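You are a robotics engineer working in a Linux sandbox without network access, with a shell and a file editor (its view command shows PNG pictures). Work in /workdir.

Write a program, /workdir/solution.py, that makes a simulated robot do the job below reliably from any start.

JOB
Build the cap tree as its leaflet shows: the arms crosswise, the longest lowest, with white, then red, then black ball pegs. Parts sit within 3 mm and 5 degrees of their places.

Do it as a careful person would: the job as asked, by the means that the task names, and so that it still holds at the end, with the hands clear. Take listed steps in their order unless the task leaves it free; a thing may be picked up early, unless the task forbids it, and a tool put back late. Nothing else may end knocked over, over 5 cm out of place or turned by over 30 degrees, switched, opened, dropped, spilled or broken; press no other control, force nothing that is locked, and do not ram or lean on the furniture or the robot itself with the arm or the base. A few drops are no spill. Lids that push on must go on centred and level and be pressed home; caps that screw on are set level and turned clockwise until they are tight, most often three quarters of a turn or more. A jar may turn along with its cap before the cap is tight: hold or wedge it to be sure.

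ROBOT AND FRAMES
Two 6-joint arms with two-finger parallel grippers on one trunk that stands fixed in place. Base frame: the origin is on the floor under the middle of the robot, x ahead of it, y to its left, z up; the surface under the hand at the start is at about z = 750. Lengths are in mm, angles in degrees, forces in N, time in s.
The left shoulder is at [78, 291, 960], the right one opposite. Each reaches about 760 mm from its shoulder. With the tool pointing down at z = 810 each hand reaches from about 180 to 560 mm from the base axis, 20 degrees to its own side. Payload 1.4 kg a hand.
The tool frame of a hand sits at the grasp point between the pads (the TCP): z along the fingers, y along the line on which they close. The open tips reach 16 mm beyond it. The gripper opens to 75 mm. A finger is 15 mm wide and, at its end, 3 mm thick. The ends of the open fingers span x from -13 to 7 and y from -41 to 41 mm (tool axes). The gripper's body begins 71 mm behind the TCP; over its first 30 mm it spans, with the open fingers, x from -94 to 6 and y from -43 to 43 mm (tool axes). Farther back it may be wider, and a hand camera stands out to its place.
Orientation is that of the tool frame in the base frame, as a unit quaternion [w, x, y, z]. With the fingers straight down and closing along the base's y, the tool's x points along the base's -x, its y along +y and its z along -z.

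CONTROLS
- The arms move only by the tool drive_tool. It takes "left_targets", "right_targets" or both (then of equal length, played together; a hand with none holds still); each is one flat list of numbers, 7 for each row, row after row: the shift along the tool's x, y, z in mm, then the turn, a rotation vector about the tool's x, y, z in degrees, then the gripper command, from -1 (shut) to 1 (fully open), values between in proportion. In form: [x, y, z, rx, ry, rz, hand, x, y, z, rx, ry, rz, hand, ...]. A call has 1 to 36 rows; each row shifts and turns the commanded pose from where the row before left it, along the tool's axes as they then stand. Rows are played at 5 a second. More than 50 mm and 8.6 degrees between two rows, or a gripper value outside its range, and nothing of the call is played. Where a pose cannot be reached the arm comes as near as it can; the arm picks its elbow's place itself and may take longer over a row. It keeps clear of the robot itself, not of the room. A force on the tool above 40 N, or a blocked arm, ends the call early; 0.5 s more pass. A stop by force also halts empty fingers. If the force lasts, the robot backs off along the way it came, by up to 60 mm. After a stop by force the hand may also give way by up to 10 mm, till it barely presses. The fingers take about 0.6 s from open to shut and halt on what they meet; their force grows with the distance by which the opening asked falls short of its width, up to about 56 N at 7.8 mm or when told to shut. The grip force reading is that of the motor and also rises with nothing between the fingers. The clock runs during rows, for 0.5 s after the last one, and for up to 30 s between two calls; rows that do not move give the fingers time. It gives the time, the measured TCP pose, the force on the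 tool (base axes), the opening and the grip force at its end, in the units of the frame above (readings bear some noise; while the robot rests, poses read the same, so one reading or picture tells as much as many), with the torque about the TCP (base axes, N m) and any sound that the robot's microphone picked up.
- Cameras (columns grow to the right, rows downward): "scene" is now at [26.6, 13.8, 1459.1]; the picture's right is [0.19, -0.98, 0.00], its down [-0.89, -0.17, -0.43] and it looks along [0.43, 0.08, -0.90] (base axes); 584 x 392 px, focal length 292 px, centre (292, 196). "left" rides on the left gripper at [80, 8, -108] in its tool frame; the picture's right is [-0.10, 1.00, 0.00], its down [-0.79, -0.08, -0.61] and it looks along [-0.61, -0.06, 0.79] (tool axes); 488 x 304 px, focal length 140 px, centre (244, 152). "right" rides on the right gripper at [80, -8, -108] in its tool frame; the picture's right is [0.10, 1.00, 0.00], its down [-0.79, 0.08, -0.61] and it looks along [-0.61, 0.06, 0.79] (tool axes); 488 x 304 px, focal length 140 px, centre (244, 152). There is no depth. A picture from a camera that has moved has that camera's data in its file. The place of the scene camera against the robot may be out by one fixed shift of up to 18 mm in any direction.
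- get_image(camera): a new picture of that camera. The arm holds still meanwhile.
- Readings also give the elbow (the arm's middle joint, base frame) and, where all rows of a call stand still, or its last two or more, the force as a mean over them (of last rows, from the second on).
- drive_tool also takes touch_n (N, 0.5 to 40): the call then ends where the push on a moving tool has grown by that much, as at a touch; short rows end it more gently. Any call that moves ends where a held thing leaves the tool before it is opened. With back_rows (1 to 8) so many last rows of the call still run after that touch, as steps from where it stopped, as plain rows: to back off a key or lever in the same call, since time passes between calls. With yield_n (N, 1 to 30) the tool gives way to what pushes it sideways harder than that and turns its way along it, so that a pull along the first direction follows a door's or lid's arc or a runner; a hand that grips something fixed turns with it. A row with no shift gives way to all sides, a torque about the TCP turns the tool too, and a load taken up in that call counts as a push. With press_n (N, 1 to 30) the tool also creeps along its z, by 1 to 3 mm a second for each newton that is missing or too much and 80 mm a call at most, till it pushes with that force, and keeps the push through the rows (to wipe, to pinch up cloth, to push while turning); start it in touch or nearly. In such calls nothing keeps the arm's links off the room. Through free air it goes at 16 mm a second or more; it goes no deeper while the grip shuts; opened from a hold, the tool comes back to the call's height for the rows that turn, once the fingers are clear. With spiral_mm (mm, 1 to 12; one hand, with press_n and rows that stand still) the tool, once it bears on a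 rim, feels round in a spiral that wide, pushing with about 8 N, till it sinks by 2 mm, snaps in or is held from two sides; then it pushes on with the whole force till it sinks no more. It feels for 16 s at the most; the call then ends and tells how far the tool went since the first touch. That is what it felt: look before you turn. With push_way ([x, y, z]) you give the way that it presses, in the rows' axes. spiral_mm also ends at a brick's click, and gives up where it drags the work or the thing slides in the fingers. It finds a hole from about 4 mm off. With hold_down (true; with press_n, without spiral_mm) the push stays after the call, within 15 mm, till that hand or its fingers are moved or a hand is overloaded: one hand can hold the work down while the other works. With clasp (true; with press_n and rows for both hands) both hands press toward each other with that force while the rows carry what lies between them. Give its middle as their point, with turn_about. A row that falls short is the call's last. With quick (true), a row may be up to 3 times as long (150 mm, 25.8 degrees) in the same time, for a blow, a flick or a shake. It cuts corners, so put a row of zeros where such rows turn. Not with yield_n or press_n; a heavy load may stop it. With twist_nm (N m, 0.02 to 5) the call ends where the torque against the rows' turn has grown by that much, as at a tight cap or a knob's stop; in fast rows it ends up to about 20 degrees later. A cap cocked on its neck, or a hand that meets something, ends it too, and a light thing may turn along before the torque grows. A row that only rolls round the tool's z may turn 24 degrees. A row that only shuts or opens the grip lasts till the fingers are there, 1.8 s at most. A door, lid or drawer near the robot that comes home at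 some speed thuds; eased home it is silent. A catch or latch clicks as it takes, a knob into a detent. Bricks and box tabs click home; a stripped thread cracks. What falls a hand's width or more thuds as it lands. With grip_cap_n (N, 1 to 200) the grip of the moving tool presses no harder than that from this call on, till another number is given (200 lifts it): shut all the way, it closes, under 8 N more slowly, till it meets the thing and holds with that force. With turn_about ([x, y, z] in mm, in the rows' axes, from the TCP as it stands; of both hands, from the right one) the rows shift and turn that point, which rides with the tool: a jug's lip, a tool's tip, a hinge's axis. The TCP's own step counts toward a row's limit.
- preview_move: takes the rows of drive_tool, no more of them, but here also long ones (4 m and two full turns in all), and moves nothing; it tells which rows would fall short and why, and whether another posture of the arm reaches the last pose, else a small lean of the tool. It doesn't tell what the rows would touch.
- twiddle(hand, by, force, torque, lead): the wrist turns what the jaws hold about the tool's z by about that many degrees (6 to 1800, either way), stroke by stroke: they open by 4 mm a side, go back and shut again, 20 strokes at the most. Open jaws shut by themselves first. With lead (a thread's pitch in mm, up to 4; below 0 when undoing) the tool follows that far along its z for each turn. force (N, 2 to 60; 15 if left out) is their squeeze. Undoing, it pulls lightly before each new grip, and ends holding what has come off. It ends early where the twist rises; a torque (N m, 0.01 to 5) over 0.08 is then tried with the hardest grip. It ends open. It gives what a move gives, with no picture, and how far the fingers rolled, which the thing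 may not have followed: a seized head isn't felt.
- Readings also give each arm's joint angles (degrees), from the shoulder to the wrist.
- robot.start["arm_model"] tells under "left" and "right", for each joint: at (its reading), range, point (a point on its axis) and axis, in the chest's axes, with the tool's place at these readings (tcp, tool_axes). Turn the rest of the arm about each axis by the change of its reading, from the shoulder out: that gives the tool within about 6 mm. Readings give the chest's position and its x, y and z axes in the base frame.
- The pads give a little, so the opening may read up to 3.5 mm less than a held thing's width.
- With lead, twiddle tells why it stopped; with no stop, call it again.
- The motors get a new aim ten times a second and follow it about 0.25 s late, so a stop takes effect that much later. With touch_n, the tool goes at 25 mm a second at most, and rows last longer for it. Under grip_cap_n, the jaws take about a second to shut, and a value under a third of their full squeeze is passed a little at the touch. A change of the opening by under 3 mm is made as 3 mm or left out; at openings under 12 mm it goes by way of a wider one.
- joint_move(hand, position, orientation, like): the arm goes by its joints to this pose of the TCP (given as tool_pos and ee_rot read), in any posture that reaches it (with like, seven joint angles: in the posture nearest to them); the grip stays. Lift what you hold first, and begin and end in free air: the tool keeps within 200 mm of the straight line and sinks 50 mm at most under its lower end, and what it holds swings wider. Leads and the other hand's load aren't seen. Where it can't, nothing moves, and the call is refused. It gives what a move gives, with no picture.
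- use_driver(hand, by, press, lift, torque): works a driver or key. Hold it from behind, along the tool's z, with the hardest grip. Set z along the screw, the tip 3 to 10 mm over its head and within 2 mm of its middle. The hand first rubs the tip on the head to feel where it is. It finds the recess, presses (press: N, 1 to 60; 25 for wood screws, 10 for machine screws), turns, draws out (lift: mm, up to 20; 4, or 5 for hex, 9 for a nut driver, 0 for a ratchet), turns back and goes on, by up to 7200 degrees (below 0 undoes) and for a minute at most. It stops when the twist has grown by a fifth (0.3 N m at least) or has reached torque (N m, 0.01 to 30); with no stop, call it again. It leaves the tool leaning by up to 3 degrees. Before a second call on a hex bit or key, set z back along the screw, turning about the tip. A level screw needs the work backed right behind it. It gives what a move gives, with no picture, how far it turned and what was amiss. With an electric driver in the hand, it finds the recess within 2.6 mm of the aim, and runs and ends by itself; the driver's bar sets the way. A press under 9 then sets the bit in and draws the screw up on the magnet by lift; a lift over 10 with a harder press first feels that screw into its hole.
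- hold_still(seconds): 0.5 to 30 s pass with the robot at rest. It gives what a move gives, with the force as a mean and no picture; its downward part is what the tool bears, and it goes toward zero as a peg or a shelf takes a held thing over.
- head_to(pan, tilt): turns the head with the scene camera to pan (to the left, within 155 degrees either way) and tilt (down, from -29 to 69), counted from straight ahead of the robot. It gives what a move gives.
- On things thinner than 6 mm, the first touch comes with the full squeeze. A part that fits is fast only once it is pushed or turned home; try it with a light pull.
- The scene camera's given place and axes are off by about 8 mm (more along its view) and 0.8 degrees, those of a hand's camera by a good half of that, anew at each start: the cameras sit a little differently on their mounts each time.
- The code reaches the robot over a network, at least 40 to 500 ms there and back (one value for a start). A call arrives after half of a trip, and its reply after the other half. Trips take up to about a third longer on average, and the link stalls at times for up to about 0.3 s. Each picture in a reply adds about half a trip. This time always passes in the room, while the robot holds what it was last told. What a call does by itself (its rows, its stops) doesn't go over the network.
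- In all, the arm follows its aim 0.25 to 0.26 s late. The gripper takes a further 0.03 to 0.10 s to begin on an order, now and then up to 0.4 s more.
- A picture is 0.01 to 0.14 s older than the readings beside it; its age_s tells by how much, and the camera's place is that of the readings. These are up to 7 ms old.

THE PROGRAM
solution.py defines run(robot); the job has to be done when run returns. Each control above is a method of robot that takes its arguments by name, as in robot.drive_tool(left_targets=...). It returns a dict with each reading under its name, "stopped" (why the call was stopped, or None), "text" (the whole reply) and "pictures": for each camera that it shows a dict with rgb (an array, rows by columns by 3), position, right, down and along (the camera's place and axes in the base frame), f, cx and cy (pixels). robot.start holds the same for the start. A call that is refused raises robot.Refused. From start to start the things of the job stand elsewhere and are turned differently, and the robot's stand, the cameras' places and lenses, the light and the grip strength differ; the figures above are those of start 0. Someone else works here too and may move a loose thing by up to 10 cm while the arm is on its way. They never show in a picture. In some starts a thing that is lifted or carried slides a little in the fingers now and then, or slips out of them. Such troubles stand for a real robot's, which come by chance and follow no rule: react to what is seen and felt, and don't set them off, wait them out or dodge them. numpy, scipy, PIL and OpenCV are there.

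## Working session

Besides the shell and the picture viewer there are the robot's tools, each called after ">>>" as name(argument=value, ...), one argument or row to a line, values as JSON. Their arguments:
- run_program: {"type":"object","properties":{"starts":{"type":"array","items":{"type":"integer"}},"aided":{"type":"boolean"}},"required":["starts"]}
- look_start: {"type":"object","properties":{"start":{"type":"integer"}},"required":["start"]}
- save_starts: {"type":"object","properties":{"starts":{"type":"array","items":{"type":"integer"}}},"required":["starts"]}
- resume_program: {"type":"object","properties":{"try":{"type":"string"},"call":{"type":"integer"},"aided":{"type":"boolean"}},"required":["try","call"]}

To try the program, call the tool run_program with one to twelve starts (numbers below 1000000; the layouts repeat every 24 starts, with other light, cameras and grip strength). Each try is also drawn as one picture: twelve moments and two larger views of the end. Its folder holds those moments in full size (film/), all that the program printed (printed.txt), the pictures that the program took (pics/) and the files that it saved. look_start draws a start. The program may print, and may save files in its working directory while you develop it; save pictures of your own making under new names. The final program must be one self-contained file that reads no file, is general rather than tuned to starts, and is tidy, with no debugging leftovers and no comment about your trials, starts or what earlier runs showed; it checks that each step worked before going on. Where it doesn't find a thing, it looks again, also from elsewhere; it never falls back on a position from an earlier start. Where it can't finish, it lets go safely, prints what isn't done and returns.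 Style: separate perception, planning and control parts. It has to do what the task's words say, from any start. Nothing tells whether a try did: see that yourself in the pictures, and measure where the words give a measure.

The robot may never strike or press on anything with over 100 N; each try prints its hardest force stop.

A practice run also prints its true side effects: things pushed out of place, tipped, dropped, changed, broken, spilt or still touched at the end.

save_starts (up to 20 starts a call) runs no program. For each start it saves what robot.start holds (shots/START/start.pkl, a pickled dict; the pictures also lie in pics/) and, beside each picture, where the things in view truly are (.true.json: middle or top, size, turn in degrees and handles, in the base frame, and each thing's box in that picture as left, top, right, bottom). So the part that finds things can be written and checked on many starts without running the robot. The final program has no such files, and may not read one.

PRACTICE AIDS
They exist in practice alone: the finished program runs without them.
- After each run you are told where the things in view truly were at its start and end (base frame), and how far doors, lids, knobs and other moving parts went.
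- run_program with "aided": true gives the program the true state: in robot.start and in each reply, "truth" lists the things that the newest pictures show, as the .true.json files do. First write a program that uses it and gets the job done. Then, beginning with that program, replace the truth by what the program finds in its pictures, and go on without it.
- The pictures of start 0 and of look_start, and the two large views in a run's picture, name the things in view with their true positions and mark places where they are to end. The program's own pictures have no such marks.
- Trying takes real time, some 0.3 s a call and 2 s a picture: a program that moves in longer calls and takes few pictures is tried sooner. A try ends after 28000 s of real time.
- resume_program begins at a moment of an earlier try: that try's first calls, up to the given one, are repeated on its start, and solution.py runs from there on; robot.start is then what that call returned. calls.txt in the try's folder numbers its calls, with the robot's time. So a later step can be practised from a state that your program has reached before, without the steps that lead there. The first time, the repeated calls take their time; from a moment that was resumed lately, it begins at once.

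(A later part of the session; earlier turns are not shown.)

```bash
cd /workdir; cat src/m_handling.py src/j_arms.py
```

```text
# =============================================================================
# Control: picking up, seating and letting go
# =============================================================================

PROBE_DEPTH, PUSH_LAG = 6.0, 3.5
# Where a part is tried when it does not go in: along the camera's sight, across it, and turned.
PECKS = [(0, 0, 0), (0, 0, 0), (0, 0, 0), (-1.8, 0, 0), (1.8, 0, 0), (0, 1.5, 2), (0, -1.5, -2),
         (0, 0, 0), (-3.3, 0, 0), (3.3, 0, 0), (1.8, 1.8, -2), (-1.8, -1.8, 2), (1.8, -1.8, 0), (-1.8, 1.8, 0)]
# After so many misses the other hand takes a look, from this distance and slope.
SECOND_LOOKS, SIDE_VIEW = (1, 7), (205.0, 28.0)


class Handler:
    """One hand at work on one body. `target` is the tool pose that it is working toward."""

    def __init__(self, rig, hand, body, grips):
        self.rig, self.belief, self.tracker = rig, rig.belief, rig.tracker
        self.hand, self.arm, self.body, self.grips = hand, rig.arms[hand], body, grips
        self.target, self.engaged, self.slid, self.failures = None, False, False, 0

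    @property
    def holding(self):
        return self.body in self.belief.riders(self.hand)

    # ---- picking up

    def pick(self, grip):
        """Take the body at this grip and lift it."""
        arm, body, planned = self.arm, self.body, self.body.T

        def tool(share):
            T = body.T @ grip
            return shifted(T, share * self.grips.standoff * (0.6 if aloft(body.T) else 1) * retreat(T[:3, :3]))

        self.target = tool(0)
        arm.set_opening(self.grips.opening)
        self.rig.travel(self.hand, self.belief.joints_for(self.hand, tool(1)))
        for share, within in ((0.4, 1.5), (0, 0.5)):
            self._confirm(planned)
            self.engaged = True
            arm.settle(tool(share), within)
        self._close()
        arm.slide(shifted(arm.tool, lift_from(planned) * Z))
        self.engaged = False
        self.check_hold()
        view = self.rig.look(self.hand)
        self.tracker.recapture(view, body, self._slip(), 10)
        if not self.tracker.measure(view, body).found and not self.tracker.recapture(view, body, 9 * self._slip(), 80):
            raise Trouble(f"the {body.name} is not seen in the hand")
        debug_body(self.rig, "held", body)  #DBG

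    def _confirm(self, planned):
        """Check with a picture that the body lies as it did when the grip was chosen."""
        body, view = self.body, self.rig.look(self.hand)
        slack = spread((35, 6, 1), (3, 1, 4), body.T[:3, :3]) if body.kind == "arm" else spread((7, 7, 1), (6, 6, 12))
        fit = self.tracker.match(view, body) if self.tracker.recapture(view, body, slack, 12) else view.fits[body]
        debug_body(self.rig, "confirm q%.2f c%.2f" % (fit.quality, fit.colour), body)  #DBG
        if fit.pixels < 60 and not fit.found:
            raise Trouble(f"the {body.name} is hidden from the {self.hand} camera")
        if not fit.found or fit.quality < 0.5:
            self.belief.forget(body)
            raise Misplaced(f"the {body.name} is not where it was")
        if self.rig.lost():
            raise Misplaced("something has been moved")
        off = gap_between(planned, body.T, body.centre)
        if norm(off[:3]) > 8 or norm(off[3:]) > 12:
            raise Shifted(f"the {body.name} lies otherwise than thought")

    def _close(self):
        arm, body, belief = self.arm, self.body, self.belief
        arm.set_opening(0)
        if not WIDTH[body.kind] - 5 < arm.opening < self.grips.opening - JAW_ROOM + 4:
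            belief.forget(body)
            raise Misplaced(f"the fingers missed the {body.name}")
        belief.attach(body, self.hand)
        belief.loosen(body, spread((0.4, 2, 0.4), (2, 1, 2), arm.tool[:3, :3]))
        if body.kind in ("arm", "block"):
            askew = np.degrees(np.arccos(min(np.abs(body.local[1, :3]).max(), 1)))
            belief.loosen(body, spread(askew / 10, askew / 2.5))

    def _slip(self):
        """How the body can slide and turn between the pads."""
        rocking = 6 if self.body.kind in ("peg", "top") else 2
        return spread((4, 0.5, 4), (rocking, 8, rocking), self.arm.tool[:3, :3])

    def check_hold(self):
        if self.holding and self.arm.opening < WIDTH[self.body.kind] - 6:
            self.belief.forget(self.body)
            raise Misplaced(f"the {self.body.name} slipped out of the fingers")

    def _watch(self, place):
        """Bring the belief about the held body and the one that takes it up to date."""
        self.check_hold()
        tracker, body, view = self.tracker, self.body, self.rig.look(self.hand)
        if tracker.recapture(view, body, self._slip(), 4):
            self.slid = True
        else:
            fit = tracker.match(view, body)
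            note("   in hand q%.2f c%.2f" % (fit.quality, fit.colour), fit.twist, fit.strayed)  #DBG
            self.slid = self.slid or fit.strayed or not fit.found
            if fit.strayed:
                tracker.measure(view, body, fit)
            if not fit.found and not tracker.recapture(view, body, 9 * self._slip(), 80) and place.depth:
                raise Trouble(f"the {body.name} is not seen in the hand")
        debug_seat(self.rig, place, body)  #DBG
        return view

    def _cross_check(self, place, own):
        """Have the other hand look from the side: one camera tells badly how far off the body is, and how it leans."""
        rig, body, helper = self.rig, self.body, other(self.hand)
        if rig.aim_camera(helper, apply(place.seat, (place.depth + 8) * Z), *SIDE_VIEW, [own]):
            view = rig.look(helper)
            self.belief.loosen(body, self._slip() / (1 if self.slid else 10))
            self.tracker.measure(own, body)
            self.tracker.recapture(view, body, self._slip(), 10)
            fit = self.tracker.measure(view, body)
            note("   cross q%.2f c%.2f n%d angle %d" % (fit.quality, fit.colour, fit.size, angle(view.eye - body.centre, own.eye - body.centre)), fit.twist, fit.found)  #DBG
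            debug_seat(rig, place, body, None, "crossed")  #DBG
            debug_view(rig, view)  #DBG
            rig.park(helper)
        self.slid = False

    # ---- setting down

    def put(self, place, turn):
        """Set the held body at the place, turned there by `turn`, and let go of it."""
        def tool(height, aside=np.zeros(6)):
            seat = place.seat
            return twist(aside, seat[:3, 3]) @ shifted(seat @ turn, height * Z) @ inv(self.body.local)

        self.target = tool(0)
        above = np.array([tool(place.depth + height) for height in (45, 34, 24, HOVER)])
        postures = self.belief.joints_for(self.hand, above)
        room = self.rig.room(self.hand).clearance(postures) + np.minimum(joint_margin(postures), 6) * 3
        self.rig.travel(self.hand, postures[room.argmax()])
        self._find_base(place, self._watch(place))
        self.engaged = True
        self.arm.settle(tool(place.depth + 11), 2)
        self._watch(place)
        aside = self._enter(place, tool) if place.depth else np.zeros(6)
        self._lower(place, lambda height: tool(height, aside / 2))
        self._release(place)

    def _find_base(self, place, view):
        """Make sure that the tree stands where it is believed to."""
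        foot = place.support
        if foot.kind == "foot":
            self.tracker.recapture(view, foot, spread((8, 8, 0.3), (0.1, 0.1, 6)), 6)
            fits = [self.tracker.match(view, body) for body in self.belief.family(foot)]
            if sum(fit.size * fit.found for fit in fits) < 0.5 * sum(fit.size for fit in fits):
                raise Misplaced("the tree is not where it was")

    def _height(self, place):
        return place.offset(self.body, place.seat)[2]

    def _enter(self, place, tool):
        """Start the body into its seat. Returns the twist aside at which it went in."""
        arm, belief = self.arm, self.belief
        sight = unit((place.T[:3, 3] - belief.frame(("camera", self.hand))[:3, 3]) * [1, 1, 0])
        for misses, (along, across, yaw) in enumerate(PECKS):
            aside = np.r_[along * sight + across * np.cross(Z, sight), 0, 0, yaw]
            arm.settle(tool(place.depth + 4, aside), 0.8)
            view = self._watch(place)
            if self.slid or misses in SECOND_LOOKS:
                self._cross_check(place, view)
            arm.settle(tool(place.depth + 3, aside), 0.35, 4)
            debug_seat(self.rig, place, self.body, arm.reply, "ready")  #DBG
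            arm.push(tool(place.depth - PROBE_DEPTH, aside), 2.5)
            debug_seat(self.rig, place, self.body, arm.reply, "probe")  #DBG
            self._allow_for_touch(place)
            if self._height(place) < place.depth - PROBE_DEPTH / 2:
                self._watch(place)
                if self._height(place) < place.depth - PROBE_DEPTH / 2:
                    return aside
            note("MISS", self.body.name, along, across, yaw)  #DBG
            arm.push(shifted(arm.tool, (PROBE_DEPTH + 3) * Z), 4)
            self._allow_for_touch(place)
            self._let_rest(place)
        raise Trouble(f"the {self.body.name} does not go into its seat")

    def _allow_for_touch(self, place):
        """A touch may tip a loose arm and shift the foot a little."""
        if place.base.kind == "arm":
            self.belief.loosen(place.base, spread(0.2, (0.5, 2.5, 0.7), place.base.T[:3, :3]))
        if place.support.kind == "foot":
            self.belief.loosen(place.support, spread((0.3, 0.3, 0.02), (0.03, 0.03, 0.15)))

    def _let_rest(self, place):
        """Once the touch is over, a tipped arm lies flat again."""
        if place.base.kind == "arm":
            self.tracker.rest_in_seat(place.bearer)

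    def _lower(self, place, tool):
        """Go down till the body rests."""
        for _ in range(12):
            target = max(self._height(place) - 7, -0.5)
            stopped = self.arm.push(tool(target), 2.5)
            note("   lower", target, self._height(place))  #DBG
            if stopped or target < 0 or self._height(place) > target + PUSH_LAG:
                break
        self.check_hold()
        self.arm.ease_off()

    def _release(self, place):
        body, belief = self.body, self.belief
        debug_seat(self.rig, place, body, self.arm.reply, "down")  #DBG
        belief.attach(body, None)
        belief.loosen(body, spread(1.2, 1.5) if place.depth else spread(2.5, 5))
        self._allow_for_touch(place)
        self.get_clear()
        self._let_rest(place)
        view = self.rig.look(self.hand)
        self.tracker.recapture(view, body, spread(5, 7), 6)
        debug_seat(self.rig, place, body, None, "after")  #DBG
        if not self.tracker.match(view, body).found:
            belief.forget(body)
            raise Misplaced(f"the {body.name} did not stay where it was put")
        if place.support.kind == "board":
            self.tracker.rest_on_ground(body)
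        elif not self.tracker.adopt(place):
            raise Trouble(f"the {body.name} does not sit right")

    def get_clear(self):
        """Draw the hand away from its work: straight up with a load, else opened and as far as there is room."""
        if not self.engaged:
            return
        if not self.holding:
            self.arm.set_opening(self.grips.opening)
        T = self.arm.tool
        way = Z * 35 if self.holding else self.grips.standoff * retreat(T[:3, :3])
        ends = np.array([shifted(T, share * way) for share in (1, 0.8, 0.6, 0.4)])
        postures = self.belief.joints_for(self.hand, ends)
        self.engaged = False
        self.arm.slide(ends[np.minimum(self.rig.room(self.hand).clearance(postures), 6).argmax()])


# =============================================================================
# Control: the arms
# =============================================================================

# The soft joints trail their command by more than this (mm, degrees) only where the arm has met something.
BUMP_LAG = np.array([9.0, 3.0])


class Trouble(Exception):
    """A step did not go as planned."""


class Misplaced(Trouble):
    """A thing is not where it was believed to be."""


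class Shifted(Trouble):
    """A thing has been found a little way from where the plan had it."""


class Arm:
    """Moves one hand. Poses given to it are where the tool is truly to be."""

    def __init__(self, robot, belief, hand):
        self.robot, self.belief, self.hand = robot, belief, hand
        self.aim, self.grip = tool_reading(robot.start, hand), 1.0

    @property
    def tool(self):
        return self.belief.frame(self.hand)

    @property
    def reading(self):
        return forward(self.hand, self.belief.joints[self.hand])[0]

    @property
    def opening(self):
        return self.belief.opening[self.hand]

    @property
    def strain(self):
        """How far the tool trails its command; above 1 it has met something."""
        lag = gap_between(self.reading, self.aim, self.reading[:3, 3])
        return (norm(lag.reshape(2, 3), axis=1) / BUMP_LAG).max()

    def play(self, aims, **options):
        """Send the commanded pose through the aims, a row each. Returns whether it was stopped."""
        for first in range(0, len(aims), 36):
            rows = []
            for aim in aims[first:first + 36]:
                step, self.aim = inv(self.aim) @ aim, aim
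                rows += [*step[:3, 3], *rotvec(step[:3, :3]), self.grip]
            reply = self.robot.drive_tool(**{f"{self.hand}_targets": [float(x) for x in rows]}, **options)
            self.belief.read(reply)
            stopped = reply["stopped"] or any("out of reach" in key for key in reply)
            self.reply = reply  #DBG
            note("play", self.hand, len(rows) // 7, options, "lag", gap_between(self.reading, self.aim, self.reading[:3, 3]), "F", np.array(reply[self.hand + "_ft_force"]), "gap", self.opening, stopped)  #DBG
            if stopped:
                self.aim = self.reading
                return True
        return False

    def follow(self, path, pace):
        """Go along a path of joint angles, at most `pace` mm a row. After a bump, go back some way."""
        if self._trace(path, pace) or self.strain > 1:
            reached = norm((path - self.belief.joints[self.hand]) * JOINT_REACH, axis=1).argmin()
            self._trace(np.vstack([inverse(self.hand, self.aim), path[reached::-1][:6]]), 20.0)
            self.aim = self.reading
            raise Trouble(f"the {self.hand} arm met something on its way")

    def _trace(self, path, pace):
        tools = forward(self.hand, path)[0]
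        steps = [max(norm(b[:3, 3] - a[:3, 3]) / pace, norm(rotvec(a[:3, :3].T @ b[:3, :3])) / (pace / 5.5))
                 for a, b in zip(tools, tools[1:])]
        along = np.r_[0, np.cumsum(steps)]
        t = np.linspace(0, 1, int(1.25 * along[-1]) + 3)[1:]
        marks = along[-1] * (t - 0.25 * np.sin(2 * np.pi * t) / (2 * np.pi))
        q = np.stack([np.interp(marks, along, path[:, k]) for k in range(6)], -1)
        return self.play(forward(self.hand, q)[0])

    def _shift_aim(self, step, pace):
        n = int(max(norm(step[:3]) / pace, norm(step[3:]) / (pace / 4))) + 1
        return self.play([twist(step * k / n, self.aim[:3, 3]) @ self.aim for k in range(1, n + 1)])

    def push(self, T, pace):
        """Go straight to a pose nearby, by the difference to where the tool is now; it may touch something."""
        q = self.belief.joints_for(self.hand, T)
        if joint_margin(q) < 0.5:
            raise Trouble(f"the {self.hand} hand does not reach that far")
        return self._shift_aim(gap_between(self.reading, forward(self.hand, q)[0], self.reading[:3, 3]), pace)

    def slide(self, T, pace=10.0):
        """Like `push`, through free room. After a bump, go back."""
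        before, strain = self.reading, self.strain
        if self.push(T, pace) or self.strain > max(1, strain):
            self._shift_aim(gap_between(self.aim, before, self.aim[:3, 3]), pace)
            self.aim = self.reading
            raise Trouble(f"the {self.hand} hand met something")

    def settle(self, T, within=0.5, tries=3):
        """Go to a pose nearby and correct for the joints' friction."""
        for _ in range(tries):
            self.slide(T)
            off = gap_between(self.tool, T, T[:3, 3])
            if max(norm(off[:3]), norm(off[3:])) < within or self.strain > 0.7:
                break

    def ease_off(self):
        """Take back the command that presses the tool down."""
        self._shift_aim(np.r_[0, 0, max(self.reading[2, 3] - self.aim[2, 3] - 1, 0), 0, 0, 0], 10.0)

    def set_opening(self, opening):
        self.grip = float(np.clip(2 * opening / FULL_OPENING - 1, -1, 1))
        self.play([self.aim] * 3)
```

```bash
cd /workdir; cat src/g_room.py; cat src/b_robot.py
```

```text
# =============================================================================
# Planning: free room and paths through it
# =============================================================================

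JOINT_REACH = np.array([8.0, 8, 7, 4, 3.5, 3])
FAR = 60.0
PARKED = {hand: inverse(hand, pose(tool_axes(-20 * side, 20), [250, 440 * side, 1000])) for hand, side in SIDE.items()}


def other(hand):
    return "right" if hand == "left" else "left"


class Space:
    """Distances to the nearest obstacle, on a grid over the table."""

    CELL, CORNER = 7.0, np.array([-20.0, -700, TABLE_Z])

    def __init__(self):
        self.cells = np.moveaxis(np.indices((124, 201, 66), np.float32), 0, -1) * self.CELL + np.float32(self.CORNER)
        self.fixed = self.trunk = np.float32(TRUNK.distance(self.cells) - 4)
        self.patches, self.shunned = {}, []

    def aversion(self, hand, T):
        """A cost for tool poses (..., 4, 4) near those at which this hand has had trouble."""
        cost = np.zeros(T.shape[:-2])
        for S in (S for name, S in self.shunned if name == hand):
            apart = norm(T[..., :3, 3] - S[:3, 3], axis=-1) / 70, norm(T[..., :3, :3] - S[:3, :3], axis=(-2, -1)) / 0.7
            cost += 3 * np.exp(-apart[0] ** 2 - apart[1] ** 2)
        return cost

    def set_clutter(self, clutter):
        """Clutter is mapped generously, so some way into it still counts as a near miss."""
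        distance = clutter.distance(self.cells) + 3
        self.fixed = np.minimum(self.trunk, np.float32(np.maximum(distance, distance / 3 + 4)))
        for T in clutter.boxes:
            near = norm(self.cells - T[:3, 3], axis=-1) < CLEAR_BOX.radius + 150
            self.fixed[near] = np.minimum(self.fixed[near], CLEAR_BOX.distance(apply(inv(T), self.cells[near])))

    def field(self, bodies):
        field = self.fixed.copy()
        if len(self.patches) > 60:
            self.patches.clear()
        for body in bodies:
            key = body.name, body.T.round(1).tobytes()
            if key not in self.patches:
                corners = (apply(body.T, np.vstack(body.shape.hulls)) - self.CORNER) / self.CELL
                region = tuple(slice(max(int(a) - 12, 0), max(int(b) + 14, 0)) for a, b in zip(corners.min(0), corners.max(0)))
                self.patches[key] = region, np.float32(body.distance(self.cells[region]) - 1)
            region, distance = self.patches[key]
            field[region] = np.minimum(field[region], distance)
        return field


class Room:
    """The room as one hand finds it: among these bodies, with an opening and perhaps a load.

    The other arm is taken to be at the joint angles `beside`, or else parked.
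    """

    def __init__(self, belief, space, bodies, hand, opening, load=None, beside=None):
        self.belief, self.hand, self.load = belief, hand, load
        self.board = next(body for body in bodies if body.kind == "board")
        self.field = space.field([body for body in bodies if body is not self.board])
        spheres = gripper_spheres(opening)
        self.points, self.radii = spheres[:, :3], spheres[:, 3] + np.clip(-spheres[:, 2] / 14, 0, 6)
        self.neighbour, self.bulk = self._bulk(*belief.arm(other(hand), PARKED[other(hand)] if beside is None else beside))

    @staticmethod
    def _bulk(T, places, axes):
        """A few large spheres that hold a whole arm."""
        centres, radii = link_spheres(places, axes)
        hand = np.array([[-44, 0, -110], [-25, 0, -35], [70, 0, -118]]) @ np.swapaxes(T[..., :3, :3], -1, -2)
        return np.concatenate([centres, hand + T[..., None, :3, 3]], -2), np.r_[radii, 70, 62, 40] + 4

    def distance(self, points):
        """How far points are from all but the table and the board."""
        index = np.moveaxis((points - Space.CORNER) / Space.CELL, -1, 0)
        return map_coordinates(self.field, index, order=1, mode="nearest")

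    def gaps(self, points, radii):
        """Room around spheres. The flat ground may come closer, and overlaps count several times."""
        solid, ground = self.distance(points) - radii, points[..., 2] - TABLE_Z - radii
        low = ground < 50
        ground[low] = np.minimum(ground[low], self.board.distance(points[low]) - np.broadcast_to(radii, low.shape)[low])
        return np.minimum(np.minimum(solid, 3 * solid), np.minimum(ground + 6, 4 * ground))

    def clearance(self, q):
        """The least room (mm) around arm, gripper and load, for each row of joint angles."""
        T, places, axes = self.belief.arm(self.hand, q)
        centres, radii = link_spheres(places, axes)
        bulk, sizes = self._bulk(T, places, axes)
        parts = [self.gaps(place_points(T, self.points), self.radii), self.gaps(centres[:, :7], radii[:7] + 4),
                 (norm(bulk[:, :, None] - self.neighbour, axis=-1) - self.bulk).min(2) - sizes]
        if self.load:
            shape, held = self.load
            links = (centres - T[:, None, :3, 3]) @ T[:, :3, :3]
            skin = place_points(T @ held, shape.skin[::2])
            parts += [shape.distance(apply(inv(held), links)) - radii + 15, self.gaps(skin, 3),
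                      (norm(skin[:, ::4, None] - self.neighbour, axis=-1) - self.bulk).min(2)]
        return np.where(joint_margin(q) > 1, np.min([part.min(1) for part in parts], 0), -FAR)

    def hidden(self, point, tools):
        """Which of the tool poses (n, 4, 4) put something between the hand's camera and the point."""
        eyes = place_points(tools, CAMERA_PLACE[None])
        beam = point + np.linspace(0.25, 0.9, 12)[:, None] * (eyes - point)
        return self.distance(beam).min(1) < 4

    def route(self, start, goal):
        """Joint angles along a free way between two postures, or None."""
        ways = (self._route(start, goal, want, seed) for seed, want in enumerate((22, 18, 13, 9)))
        return next((way for way in ways if way is not None), None)

    def _route(self, start, goal, want, seed):
        ends = np.array([start, goal])
        at_ends = np.minimum(self.clearance(ends) - 2, want)

        def need(q):
            away = norm((q[:, None] - ends) * JOINT_REACH, axis=-1)
            return np.minimum((at_ends + np.maximum(away - 10, 0) * want / 220).min(1), want)

        def stretch(a, b):
            return np.linspace(a, b, int(norm((b - a) * JOINT_REACH) / 14) + 2)

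        def is_free(a, b):
            q = stretch(a, b)
            return all((self.clearance(part) >= need(part)).all() for part in (q[::5], q))

        if is_free(start, goal):
            return stretch(start, goal)
        nodes = self._waypoints(ends, np.random.default_rng(seed), seed > 0)
        nodes = np.vstack([ends, nodes[self.clearance(nodes) >= need(nodes)]])
        cost, free = norm((nodes[:, None] - nodes) * JOINT_REACH, axis=-1) ** 1.2 + 30, set()
        for _ in range(700):
            before = dijkstra(cost, indices=0, return_predecessors=True)[1]
            if before[1] < 0:
                break
            way = [1]
            while way[-1]:
                way.append(before[way[-1]])
            for a, b in zip(way, way[1:]):
                if (a, b) not in free and not is_free(nodes[a], nodes[b]):
                    cost[a, b] = cost[b, a] = 0
                    break
                free.add((a, b))
            else:
                return np.vstack([stretch(nodes[b], nodes[a]) for a, b in zip(way, way[1:])][::-1])
        return None

    def _waypoints(self, ends, rng, thorough):
        """Postures up and back from both ends, and scattered between them; if `thorough`, also all round them."""
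        backed, around = [], []
        for T in self.belief.arm(self.hand, ends)[0]:
            inward = unit((SHOULDER[self.hand] - T[:3, 3]) * [1, 1, 0])
            backed += [shifted(T, up * Z + back * way) for up in (0, 50, 110, 190) for back in (0, 60, 140)
                       for way in (-T[:3, 2], inward)]
            steps = (rng.normal(size=(500, 6)) * [45, 45, 30, 4, 4, 4] + [0, 0, 25, 0, 0, 0]) * rng.uniform(0.4, 2, (500, 1))
            q = self.belief.joints_for(self.hand, np.array([twist(step, T[:3, 3]) @ T for step in steps]))
            around += list(q[self.clearance(q) > 8][:70]) if thorough else []
        backed = np.unique(np.vstack([ends, self.belief.joints_for(self.hand, np.array(backed))]), axis=0)
        backed = np.vstack([backed[joint_margin(backed) > 2], *around])
        a, b = backed[rng.integers(len(backed), size=(2, 160))]
        mixed = a + rng.random((160, 1)) * (b - a) + rng.normal(size=(160, 6)) * 14 + [0, -10, 0, 0, 0, 0]
        return np.vstack([backed, mixed])

    def vantage(self, point, distance, slope, start, avoid=()):
        """Postures from which the hand's camera looks down at the point by about `slope`, best first.

        Views along the lines from the `avoid` places are shunned.
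        """
        R = np.array([tool_axes(heading, tilt) @ rot(lean * X) for heading in range(0, 360, 15)
                      for tilt in (-25, -10, 5, 20, 35, 50, 65) for lean in (-25, 0, 25)])
        sight = R @ unit(np.array([-0.25, 0, 1]))
        eyes = point - distance * sight
        q = self.belief.joints_for(self.hand, poses(R, eyes - R @ CAMERA_PLACE))
        good = np.flatnonzero((joint_margin(q) > 6) & (sight[:, 2] < -0.3))
        q, sight = q[good], sight[good]
        if not len(q):
            return q
        beam = point - np.arange(50, distance, 15.0)[:, None] * sight[:, None]
        covered = (norm(beam[:, :, None] - self.neighbour, axis=-1) < self.bulk - 30).any((1, 2))
        cost = norm((q - start) * JOINT_REACH, axis=1) / 400 + 2 * (covered | (self.gaps(beam, 8).min(1) < 0))
        cost += ((np.degrees(np.arcsin(-sight[:, 2])) - slope) / 20) ** 2
        for eye in avoid:
            cost += 3 * np.maximum(np.abs(sight @ unit(point - eye)) - 0.5, 0) ** 2 / 0.2
        q = q[np.argsort(cost)[:120]]
        return q[self.clearance(q) > 20]

# =============================================================================
# Robot model
# =============================================================================

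SIDE = {"left": 1, "right": -1}
SHOULDER = {hand: np.array([60.0, 300 * side, 960]) for hand, side in SIDE.items()}
DOWN = np.diag([-1.0, 1.0, -1.0])
JOINT_LOW = np.array([-148.0, -88, 2, -88, 2, -118])
JOINT_HIGH = np.array([173.0, 118, 175, 88, 178, 118])
UPPER_ARM, FOREARM, WRIST_DROP, TOOL_OFFSET = 264.0, np.array([245.0, 0, 60]), 74.0, np.array([-44, 0, -166.3])
FULL_OPENING = 75.0
CAMERA_PLACE = np.array([80.0, 0, -108])
# A finger from its tip backward: z, thickness, and x of its slanting edge (tool frame).
FINGER = np.array([[16, 2.6, -8], [8, 4.1, -16], [0, 5.5, -23], [-10, 7.2, -29.6], [-20, 11.3, -36],
                   [-32, 16.4, -48], [-44, 21.4, -66], [-55, 25, -98], [-71, 25, -98]])
FINGER_BACK = 6.4
CHEST = Shape([box(350, 900, 850, 888, -25)])
TRUNK = Shape(CHEST.solids + [cylinder(42, 888, 1500, 10)]
              + [cylinder(62, 888, 1010, *SHOULDER[hand][:2]) for hand in SIDE])


def tool_axes(heading, tilt):
    """Tool orientation with the jaws level, leaning by `tilt` from straight down toward `heading`."""
    return rot(heading * Z) @ rot(-tilt * Y) @ DOWN


def forward(hand, q):
    """Tool poses, joint places and joint axes for joint angles (..., 6)."""
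    s, q = SIDE[hand], np.asarray(q, float)
    p = np.broadcast_to(SHOULDER[hand], q.shape[:-1] + (3,))
    R = np.broadcast_to(np.eye(3), q.shape[:-1] + (3, 3))
    places, axes = [], []
    links = [(2, -s, 0, 20 * X), (1, 1, 0, UPPER_ARM * Z), (1, 1, 90, FOREARM), (1, 1, 90, -WRIST_DROP * Z),
             (0, s, 90, 0 * Z), (2, s, 0, TOOL_OFFSET)]
    for k, (axis, sign, zero, link) in enumerate(links):
        places.append(p)
        axes.append(sign * R[..., axis])
        R = R @ spin(axis, sign * (q[..., k] - zero))
        p = p + R @ link
    return poses(R @ DOWN, p), np.stack(places, -2), np.stack(axes, -2)


def joint_margin(q):
    """Degrees left to the nearest joint limit or to the stretched elbow."""
    return np.minimum(np.minimum(q - JOINT_LOW, JOINT_HIGH - q).min(-1), (q[..., 2] - 24) / 2)


def inverse(hand, T):
    """Joint angles for tool poses (..., 4, 4); `joint_margin` is negative where there are none."""
    s, F = SIDE[hand], T[..., :3, :3] @ DOWN
    w = T[..., :3, 3] - F @ TOOL_OFFSET - SHOULDER[hand]
    heading = np.degrees(np.arctan2(w[..., 1], w[..., 0]))
    F = spin(2, -heading) @ F
    pitch = np.arctan2(F[..., 0, 2], F[..., 2, 2])
    lean, roll = np.arcsin(np.clip(-F[..., 1, 2], -1, 1)), np.arctan2(F[..., 1, 0], F[..., 1, 1])
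    r = np.hypot(w[..., 0], w[..., 1]) - 20 + WRIST_DROP * np.sin(pitch)
    z = w[..., 2] + WRIST_DROP * np.cos(pitch)
    fore = norm(FOREARM)
    bend = np.arccos(np.clip((r * r + z * z - UPPER_ARM ** 2 - fore ** 2) / (2 * UPPER_ARM * fore), -1, 1))
    shoulder = np.degrees(np.arctan2(r, z) - np.arctan2(fore * np.sin(bend), UPPER_ARM + fore * np.cos(bend)))
    elbow = np.degrees(bend + np.arctan2(FOREARM[2], FOREARM[0]))
    return np.stack([-s * heading, shoulder, elbow, np.degrees(pitch) + 180 - shoulder - elbow,
                     90 + s * np.degrees(lean), s * np.degrees(roll)], -1)


def finger_edges(opening):
    """Pieces of the fingers' contours as the hand's camera sees them (tool frame)."""
    z, thick = FINGER[:7, 0], FINGER[:7, 1]
    slant = [-10.3, -17.7, -23.4, -29.6, -35.9, -43.8, -52.8]
    starts, ends = [], []
    for s in (1, -1):
        outer = np.c_[np.full(7, FINGER_BACK), s * (opening / 2 + thick), z]
        inner = np.c_[slant, np.full(7, s * (opening / 2 + 1.2)), z]
        for line in (outer, inner):
            middle = (line[:-1] + line[1:]) / 2
            starts += [line[:-1], middle]
            ends += [middle, line[1:]]
        starts.append([[FINGER_BACK, s * opening / 2, z[0]]])
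        ends.append(outer[:1])
    return np.vstack(starts), np.vstack(ends)


def gripper_hulls(opening):
    """Convex point sets that cover the gripper (tool frame), for masking it in pictures."""
    hulls = [np.array(list(product((-98, 8), (-55, 55), (-58, -100))), float),
             np.array(list(product((-75, -12), (-32, 32), (-90, -165))), float)]
    for s, k in product((1, -1), range(len(FINGER) - 1)):
        hulls.append(np.array([(x, s * (opening / 2 + y), z) for z, thick, slant in FINGER[k:k + 2]
                               for x, y in ((FINGER_BACK, 0), (FINGER_BACK, thick), (slant, 1), (slant, thick))]))
    return hulls


def gripper_spheres(opening):
    """Spheres (x, y, z, radius) that stand for the gripper and its camera (tool frame)."""
    spheres = []
    for s, (z, thick, slant) in product((1, -1), [*FINGER[:-2], FINGER[-2:].mean(0)]):
        r = thick / 2
        for x in np.linspace(FINGER_BACK - r, slant + r, int((FINGER_BACK - slant) / max(8, 2 * r)) + 2):
            spheres.append((x, s * (opening / 2 + r), min(z, FINGER[0, 0] - r), r))
    spheres += [(x, y, -85, 18) for x in (-79, -56, -32, -9) for y in (-29, 0, 29)]
    spheres += [(-44, 0, z, 33) for z in (-105, -135, -165)]
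    spheres += [(x, 0, -121, 12) for x in (5, 25, 45, 65)] + [(88, y, -118, 17) for y in (-8, 8)]
    return np.array(spheres, float)


def link_spheres(places, axes):
    """Sphere centres and radii for the wrist and the links, from `forward`'s places and axes."""
    shoulder, elbow, wrist, knuckle = (places[..., k, :] for k in (1, 2, 3, 4))
    across = np.cross(axes[..., 3, :], wrist - knuckle) / WRIST_DROP
    centres = [wrist, knuckle + 55 * across + 0.1 * (wrist - knuckle), (wrist + knuckle) / 2 + 40 * across]
    centres += [elbow + t * (wrist - elbow) for t in (0, 0.25, 0.5, 0.75)]
    centres += [shoulder + t * (elbow - shoulder) for t in (0.33, 0.66)]
    return np.stack(centres, -2), np.array([45.0, 38, 40, 62, 58, 50, 45, 45, 50])
```

```bash
cd /workdir; cat src/h_plans.py
```

```text
# =============================================================================
# Planning: the tree, and how each part gets to its place
# =============================================================================

LEVELS = [("long arm", "white peg", "block"), ("medium arm", "red peg", "block"), ("short arm", "black peg", "top")]
PART_NAMES = ["foot"] + [name for arm, peg, cap in LEVELS for name in (arm, cap, peg, peg)]
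# For each kind: its width in the grip, the turns about its axis that leave it the same, how deep
# it goes into its seat, and the tool's tilt against it that shows the hand's camera both.
WIDTH = {"arm": TIMBER, "block": TIMBER, "top": 47.4, "peg": 37.4}
SYMMETRY = {"arm": 2, "block": 4, "top": 4, "peg": 24}
DEPTH = {"arm": TENON_LENGTH, "block": TENON_LENGTH - ARM_THICK, "top": TENON_LENGTH - ARM_THICK, "peg": PIN_LENGTH}
BEST_TILT = {"arm": 20, "block": 33, "top": 33, "peg": 28}
JAW_ROOM, STANDOFF, LIFT, HOVER = 18.0, 55.0, 25.0, 14.0
DETOUR_COST, HOPELESS = 3.0, 40.0


def turns(count):
    return poses(spin(2, np.arange(count) * 360 / count), 0)


def aloft(T):
    return T[2, 3] > BOARD_Z + 75


def lift_from(T):
    """How far a part at this pose must rise to be free."""
    return TENON_LENGTH + 8 if aloft(T) else LIFT


def retreat(R):
    """The direction in which the open hand comes and goes, for tool orientations (..., 3, 3)."""
    way = Z - 2 * R[..., 2]
    return way / norm(way, axis=-1, keepdims=True)


class Grips:
    """Tool poses in a part's frame. `hold` is the cost of each as a hold, `seat` its cost for seating the part."""

    def __init__(self, kind, G, hold, opening, standoff=STANDOFF):
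        self.poses, self.hold, self.opening, self.standoff = G, hold, opening, standoff
        askew = np.degrees(np.arccos(np.clip(G[:, 2, :3] @ tool_axes(0, BEST_TILT[kind])[2], -1, 1)))
        crooked = (kind == "block") & (np.abs(G[:, :2, 1]).max(1) < np.cos(np.radians(7)))
        self.seat = (askew / (17 if kind == "peg" else 25)) ** 2 + HOPELESS * crooked

    @classmethod
    def sift(cls, name, grips, opening, standoff=STANDOFF):
        """Those of the (pose, cost) grips in which only the pads touch the part."""
        body = Body(name, np.eye(4))
        G, hold = np.array([grip for grip, _ in grips]), np.array([cost for _, cost in grips])
        spheres = gripper_spheres(opening - JAW_ROOM)
        room = body.shape.distance(place_points(G, spheres[:, :3])) - spheres[:, 3]
        fits = (room.min(1) > -1) & (room[:, spheres[:, 2] < -60].min(1) > 6)
        return cls(body.kind, G[fits], hold[fits], opening, standoff)


def present_grip(body, grips):
    """The grip in which a body is held, once it was taken with one of these."""
    return Grips(body.kind, inv(body.local)[None], np.zeros(1), grips.opening, grips.standoff)


def arm_grip(tilt, x, height, lean=0):
    """Across an arm, `x` from its middle, with the lowest fingertip at that height over its underside."""
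    R = rot(lean * X) @ tool_axes(0, tilt)
    tips = np.array(list(product((FINGER_BACK, FINGER[0, 2]), (1, -1), FINGER[:1, 0]))) * [1, (TIMBER + JAW_ROOM) / 2, 1]
    z = height - (tips @ R.T)[:, 2].min()
    return pose(R, [x, np.tan(np.radians(lean)) * (ARM_THICK / 2 - z), z])


def plain_grips(name):
    """Grips with the jaws square to a part's faces, or across its ball."""
    kind, grips = name.split()[-1], []
    if kind == "arm":
        for tilt, x, height in product(range(-20, 51, 5), (0, -25, 25, -50, 50), (2.5, 5)):
            grips.append((arm_grip(tilt, x, height), (x / 30) ** 2 + (height - 2.5) / 2))
    else:
        heights = {"block": (50, 38), "top": (52,), "peg": (42,)}[kind]
        leans = {"block": (0,), "top": (0, -20, 20), "peg": (0, -15, 15, -30, 30)}[kind]
        for heading, tilt, lean, z, back in product(range(0, 90, 15 if kind == "top" else 90), range(-60, 111, 10),
                                                    leans, heights, (0, 5)):
            R = tool_axes(heading, tilt) @ rot(lean * X)
            grips.append((pose(R, z * Z + R @ [1.5, 0, -back]), back / 10 + (heights[0] - z) / 40 + (lean / 40) ** 2))
    return Grips.sift(name, grips, WIDTH[kind] + JAW_ROOM)


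def rough_block_grips():
    """Grips a little askew, for fetching a block that no plain grip reaches."""
    grips = []
    for roll, lean, tilt, z, back in product((0, -10, 10, -20, 20), (0, -12, 12, -24, 24), range(-130, 131, 10),
                                             (26, 40, 56), (2, 8)):
        if abs(roll) + abs(lean) < 35 and abs(tilt) >= 50:
            R = rot(roll * Z) @ rot(lean * X) @ tool_axes(0, tilt)
            grips.append((pose(R, z * Z + R @ [1.5, 0, -back]), (roll / 16) ** 2 + (lean / 18) ** 2 + back / 16))
    return Grips.sift("block", grips, TIMBER + JAW_ROOM + 12)


def rough_arm_grips(name):
    """Grips far from the middle or leaning sideways, for fetching an arm that no plain grip reaches."""
    offsets = [end * x for end in (1, -1) for x in np.arange(ARM_LENGTH[name] / 2 - 16, 5, -18)]
    grips = [(arm_grip(tilt, x, 2.5 - abs(lean) / 10, lean), (x / 80) ** 2 + (lean / 8) ** 2)
             for tilt, x, lean in product(range(-30, 51, 5), offsets, (0, 9, -9))]
    return Grips.sift(name, grips, TIMBER + JAW_ROOM, 0.5 * STANDOFF)


GRIPS = {name: plain_grips(name) for name in PART_NAMES[1:]}
ROUGH_GRIPS = {"block": rough_block_grips(), **{name: rough_arm_grips(name) for name in ARM_LENGTH}}


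class Place:
    """Where a part can be set: at pose `local` on a support, `depth` mm deep, or on the ground.

    A place of the tree has the foot as its support, and may be borne by the part at another place.
    """

    def __init__(self, name, support, local, depth=0.0, bearer=None):
        self.name, self.support, self.local, self.depth = name, support, local, depth
        self.bearer, self.part = bearer, None

    @property
    def T(self):
        return self.support.T @ self.local

    @property
    def base(self):
        """The body that takes the part."""
        return self.bearer.part if self.bearer else self.support

    @property
    def seat(self):
        """The place as its bearer truly stands, turned toward the plan's heading as far as the play allows."""
        if not self.bearer:
            return self.T
        off = self.bearer.offset(self.bearer.part, self.bearer.T)
        return twist(off, self.bearer.T[:3, 3]) @ self.T @ pose(rot(-np.clip(off[5], -1.5, 1.5) * Z))

    def offset(self, body, T):
        """The twist from this place's pose T to the body, for the nearest of the body's equal poses."""
        gaps = [gap_between(turned, body.T, T[:3, 3]) for turned in T @ turns(SYMMETRY[body.kind])]
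        gap = min(gaps, key=lambda g: norm(g[3:]))
        if body.kind == "peg":
            gap[3:] = rotvec(turn_onto(T[:3, 2], body.axis))
        return gap


def tree_places(foot, heading):
    """The tree's places in the leaflet's order."""
    places, post = [], None

    def add(name, local, bearer):
        places.append(Place(name, foot, local, DEPTH[name.split()[-1]], bearer))
        return places[-1]

    for level, (arm, peg, cap) in enumerate(LEVELS):
        T = pose(rot((heading + 90 * level) * Z), (90 + 86 * level) * Z)
        crossbar = add(arm, T, post)
        post = add(cap, T @ pose(p=ARM_THICK * Z), post)
        for end in (1, -1):
            add(peg, T @ pose(p=[end * (ARM_LENGTH[arm] / 2 - HOLE_INSET), 0, ARM_THICK - PIN_LENGTH]), crossbar)
    return places


class Move:
    """One hand takes the body at `grip`, one of `grips`, and sets it at `place`, turned by `turn` (own frame)."""

    def __init__(self, cost, body=None, hand=None, grip=None, grips=None, place=None, turn=None):
        self.cost, self.body, self.hand, self.grip, self.grips = cost, body, hand, grip, grips
        self.place, self.turn = place, turn


class Planner:
    """Chooses hands and grips for one body, among the other bodies as they stand."""

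    def __init__(self, belief, space, bodies, body, grips=None):
        self.belief, self.space, self.body, self.others = belief, space, body, [b for b in bodies if b is not body]
        self.grips, self.turns = grips or GRIPS[body.name], turns(SYMMETRY[body.kind])
        self.rooms = {hand: Room(belief, space, self.others, hand, self.grips.opening) for hand in SIDE}
        rough = not grips and ROUGH_GRIPS.get(body.name)
        self.rough = rough and Planner(belief, space, bodies, body, rough)

    def access(self, hand, T, rise, wanted):
        """Cost (grip, turn) of having the hand on the body at pose T, for the `wanted` grips.

        It counts the joints' margin and the room around the hand (there, backed off, and risen),
        whether the hand's camera has the body in sight, and earlier trouble in such a posture.
        """
        cost = np.full((len(self.grips.poses), len(self.turns)), np.inf)
        at = (T @ self.turns)[None] @ self.grips.poses[wanted, None]
        stations = np.repeat(at[:, :, None], 3, 2)
        stations[:, :, 1, :3, 3] += self.grips.standoff * retreat(at[..., :3, :3]) * (0.6 if aloft(T) else 1)
        stations[:, :, 2, 2, 3] += rise
        q = self.belief.joints_for(hand, stations)
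        margin = joint_margin(q).min(-1)
        some = np.where(margin > (1.2 if self.body.parent in SIDE else 3), (np.maximum(22 - margin, 0) / 12) ** 2, np.inf)
        reached = np.isfinite(some)
        if reached.any():
            room = self.rooms[hand]
            clear = room.clearance(q[reached].reshape(-1, 6)).reshape(-1, 3)
            some[reached] += (np.maximum(9 - clear.min(1), 0) / 4) ** 2 + np.clip(25 - clear[:, 1], 0, 25) / 30
            some[reached] += self.space.aversion(hand, at[reached])
            middle = apply(T, self.body.shape.centre)
            some[reached] += 1.5 * sum(room.hidden(middle, stations[reached][:, k]) for k in (0, 1))
        cost[wanted] = some
        return cost

    def take(self, hand, T=None, wanted=slice(None)):
        if T is None and self.body.parent in SIDE:
            return np.where((np.arange(len(self.turns)) == 0) & (hand == self.body.parent), 0, np.inf)[None]
        T = self.body.T if T is None else T
        return self.access(hand, T, lift_from(T), wanted)

    def least_take(self):
        """The cost of the easiest way to take the body, with a rough grip if need be."""
        cost = min((self.take(hand).min(1) + self.grips.hold).min() for hand in SIDE)
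        return min(cost, 1 + self.rough.least_take()) if self.rough and cost > 3 else cost

    def put(self, hand, place, wanted=slice(None)):
        """Like `take`, for setting the body down; with the grips' own costs."""
        own = self.grips.hold + self.grips.seat * (place.depth > 0)
        skin = apply(place.T, self.body.shape.skin)
        loose = [b for b in self.others if b.parent is None and b.kind not in ("board", "foot")]
        if any(norm(b.centre - place.T[:3, 3]) < 250 and b.distance(skin).min() < 3 for b in loose):
            own = own + HOPELESS
        return self.access(hand, place.T, place.depth + HOVER, wanted) + own[:, None]

    def _join(self, hand, take, put, place):
        """The cheapest move for these costs at both ends."""
        total = take.min(1) + put.min(1)
        j = total.argmin()
        first, last = self.turns[take[j].argmin()], self.turns[put[j].argmin()]
        return Move(total[j], self.body, hand, first @ self.grips.poses[j], self.grips, place, last @ inv(first))

    def direct(self, place):
        """The cheapest way to bring the body to the place in one grip."""
        takes = {hand: self.take(hand) for hand in SIDE}
        return cheapest(self._join(hand, take, self.put(hand, place, take.min(1) < HOPELESS), place) for hand, take in takes.items())

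    def stops(self):
        """Free places where the body can wait: holes of the rack, then spots on the board and the table."""
        body, room, rng = self.body, self.rooms["left"], np.random.default_rng(0)
        board, lying = room.board, BLOBS[body.kind][3]
        if body.kind == "peg":
            holes = [Place(body.name, board, pose(p=[x, y, 10]), PIN_LENGTH) for x, y in RACK_HOLES]
            yield from (hole for hole in holes if room.distance(apply(hole.T, [body.shape.centre]))[0] > 32)
        for _ in range(4000):
            R = rot(rng.integers(24) * 15 * Z) @ rot(lying * (body.kind == "peg" or rng.random() < 0.4) * Y)
            shadow = (body.shape.skin - body.shape.centre) @ R.T + [rng.uniform(-140, 120), rng.uniform(-480, 400), 0]
            inside = board.shape.distance(at_level(shadow[:, :2], 4.0))
            on_rack = (board.shape.distance(at_level(shadow[:, :2], 22.0)) < 13).any()
            if not on_rack and (inside.max() < -3 or inside.min() > 10) and shadow[:, 0].min() > -165:
                middle = (shadow - body.shape.skin @ R.T)[0, :2]
                height = 8 * (inside.max() < 0) - (np.vstack(body.shape.hulls) @ R.T)[:, 2].min()
                place = Place(body.name, board, pose(R, [*middle, height]))
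                if room.distance(apply(place.T, body.shape.skin)).min() > (24 if inside.max() < 0 else 50):
                    yield place

    def detour(self, place, limit, later, leeway=5.0):
        """The best move to a stop from which the body can reach the place, there as planner `later` finds it.

        Only grips within `leeway` of the least cost are tried, and the more stops the larger it is.
        """
        best = Move(limit)
        takes, puts = {hand: self.take(hand) for hand in SIDE}, {hand: later.put(hand, place) for hand in SIDE}
        least = min(take.min() for take in takes.values()), min(put.min() for put in puts.values())
        for stop in islice(self.stops(), int(leeway * (8 if self.body.kind == "peg" else 32))):
            spare = min(best.cost - DETOUR_COST - sum(least), leeway)
            if spare < 0.7:
                break
            second = min((later.take(hand, stop.T, put.min(1) < least[1] + spare).min(1) + put.min(1)).min()
                         for hand, put in puts.items())
            if second < least[1] + spare:
                first = cheapest(self._join(hand, take, self.put(hand, stop, take.min(1) < least[0] + spare), stop)
                                 for hand, take in takes.items())
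                first.cost += DETOUR_COST + second + 0.5 * (stop.depth == 0)
                best = cheapest([best, first])
        return best

    def fetch(self, place, limit, later=None):
        """Like `detour`. If that does badly: with rough grips, more widely, or to a stop that will do for now."""
        best = Move(limit)
        for leeway, then, extra in ((5, later or self, 0), (5, self, DETOUR_COST + 1), (15, later or self, 0)):
            for planner in filter(None, (self, self.rough)):
                if best.cost > DETOUR_COST + (1 if planner is self and leeway == 5 else 6) + extra:
                    move = planner.detour(place, best.cost - extra, then, leeway)
                    move.cost += extra
                    best = cheapest([best, move]) if move.body else best
        return best

    def set_down(self):
        """The easiest move of a held body to any free spot on the ground, or to just above one."""
        spots, best = [stop for stop in islice(self.stops(), 200) if not stop.depth], Move(HOPELESS)
        for rise in (0, 5, 10, 18):
            move = cheapest(self.direct(Place(s.name, s.support, shifted(s.local, rise * Z))) for s in spots)
            move.cost += rise
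            best = cheapest([best, move])
            if best.cost < rise + 6:
                break
        return best

    def bring(self, place):
        """The next move toward the place: all the way, or to a stop if that gives a better grip."""
        direct = self.direct(place)
        return cheapest([direct, self.fetch(place, direct.cost - 1)])


def cheapest(moves):
    return min([move for move in moves if move.body and move.cost < HOPELESS], key=lambda move: move.cost, default=Move(HOPELESS))


class Rehearsal:
    """The rest of the build thought through: which part goes where, and which must be fetched early."""

    def __init__(self, belief, space, places):
        self.belief, self.space, self.places = belief, space, [place for place in places if not place.part]
        self.parts, self.early, self.costs = {}, [], {}
        for name in sorted({place.name for place in self.places}, key=lambda name: (name != "block", name)):
            self._assign(name)
        for place in self.places:
            if self.costs[place] > DETOUR_COST + 3 and self.early:
                self.costs[place] = min(self.costs[place], self._rate(self.parts[place], place)[0])
        self.cost = sum(self.costs.values())

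    def planner(self, body, place):
        """A planner for the body among the things as they will stand when the place's turn has come."""
        done = self.places[:self.places.index(place)]
        later = {p.name for p in self.places if p not in done and p is not place}
        gone = [self.parts.get(p) for p in done] + self.early
        bodies = [b for b in self.belief.bodies if b not in gone and (b.parent or b.name in later or b.kind in ("board", "foot"))]
        ghosts = [Body(p.name, p.T) for p in done]
        for ghost in ghosts:
            ghost.parent = place.support
        return Planner(self.belief, self.space, bodies + ghosts, body)

    def _rate(self, body, place):
        """The cost of bringing the body to the place in its turn, and whether to fetch it early for that."""
        then = self.planner(body, place)
        takes, puts = [then.take(hand) for hand in SIDE], [then.put(hand, place) for hand in SIDE]
        by_stop = DETOUR_COST + 1 + np.min(puts)
        cost = min(HOPELESS, *((take.min(1) + put.min(1)).min() for take, put in zip(takes, puts)))
        if cost > by_stop:
            cost = min(cost, by_stop + then.least_take())
        if cost > by_stop + 1.5:
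            now = Planner(self.belief, self.space, [b for b in self.belief.bodies if b not in self.early], body)
            early = by_stop + 1 + now.least_take()
            if early < cost:
                return early, True
        return cost, False

    def _assign(self, name):
        places = [place for place in self.places if place.name == name]
        parts = [body for body in self.belief.of_kind(name) if body.parent is None]
        rated = {(body, place): self._rate(body, place) for body in parts for place in places}
        pairs = min((list(zip(order, places)) for order in permutations(parts)), key=lambda pairs: sum(rated[p][0] for p in pairs))
        for body, place in pairs:
            self.parts[place], self.costs[place] = body, rated[body, place][0]
            self.early += [body] * rated[body, place][1]
```

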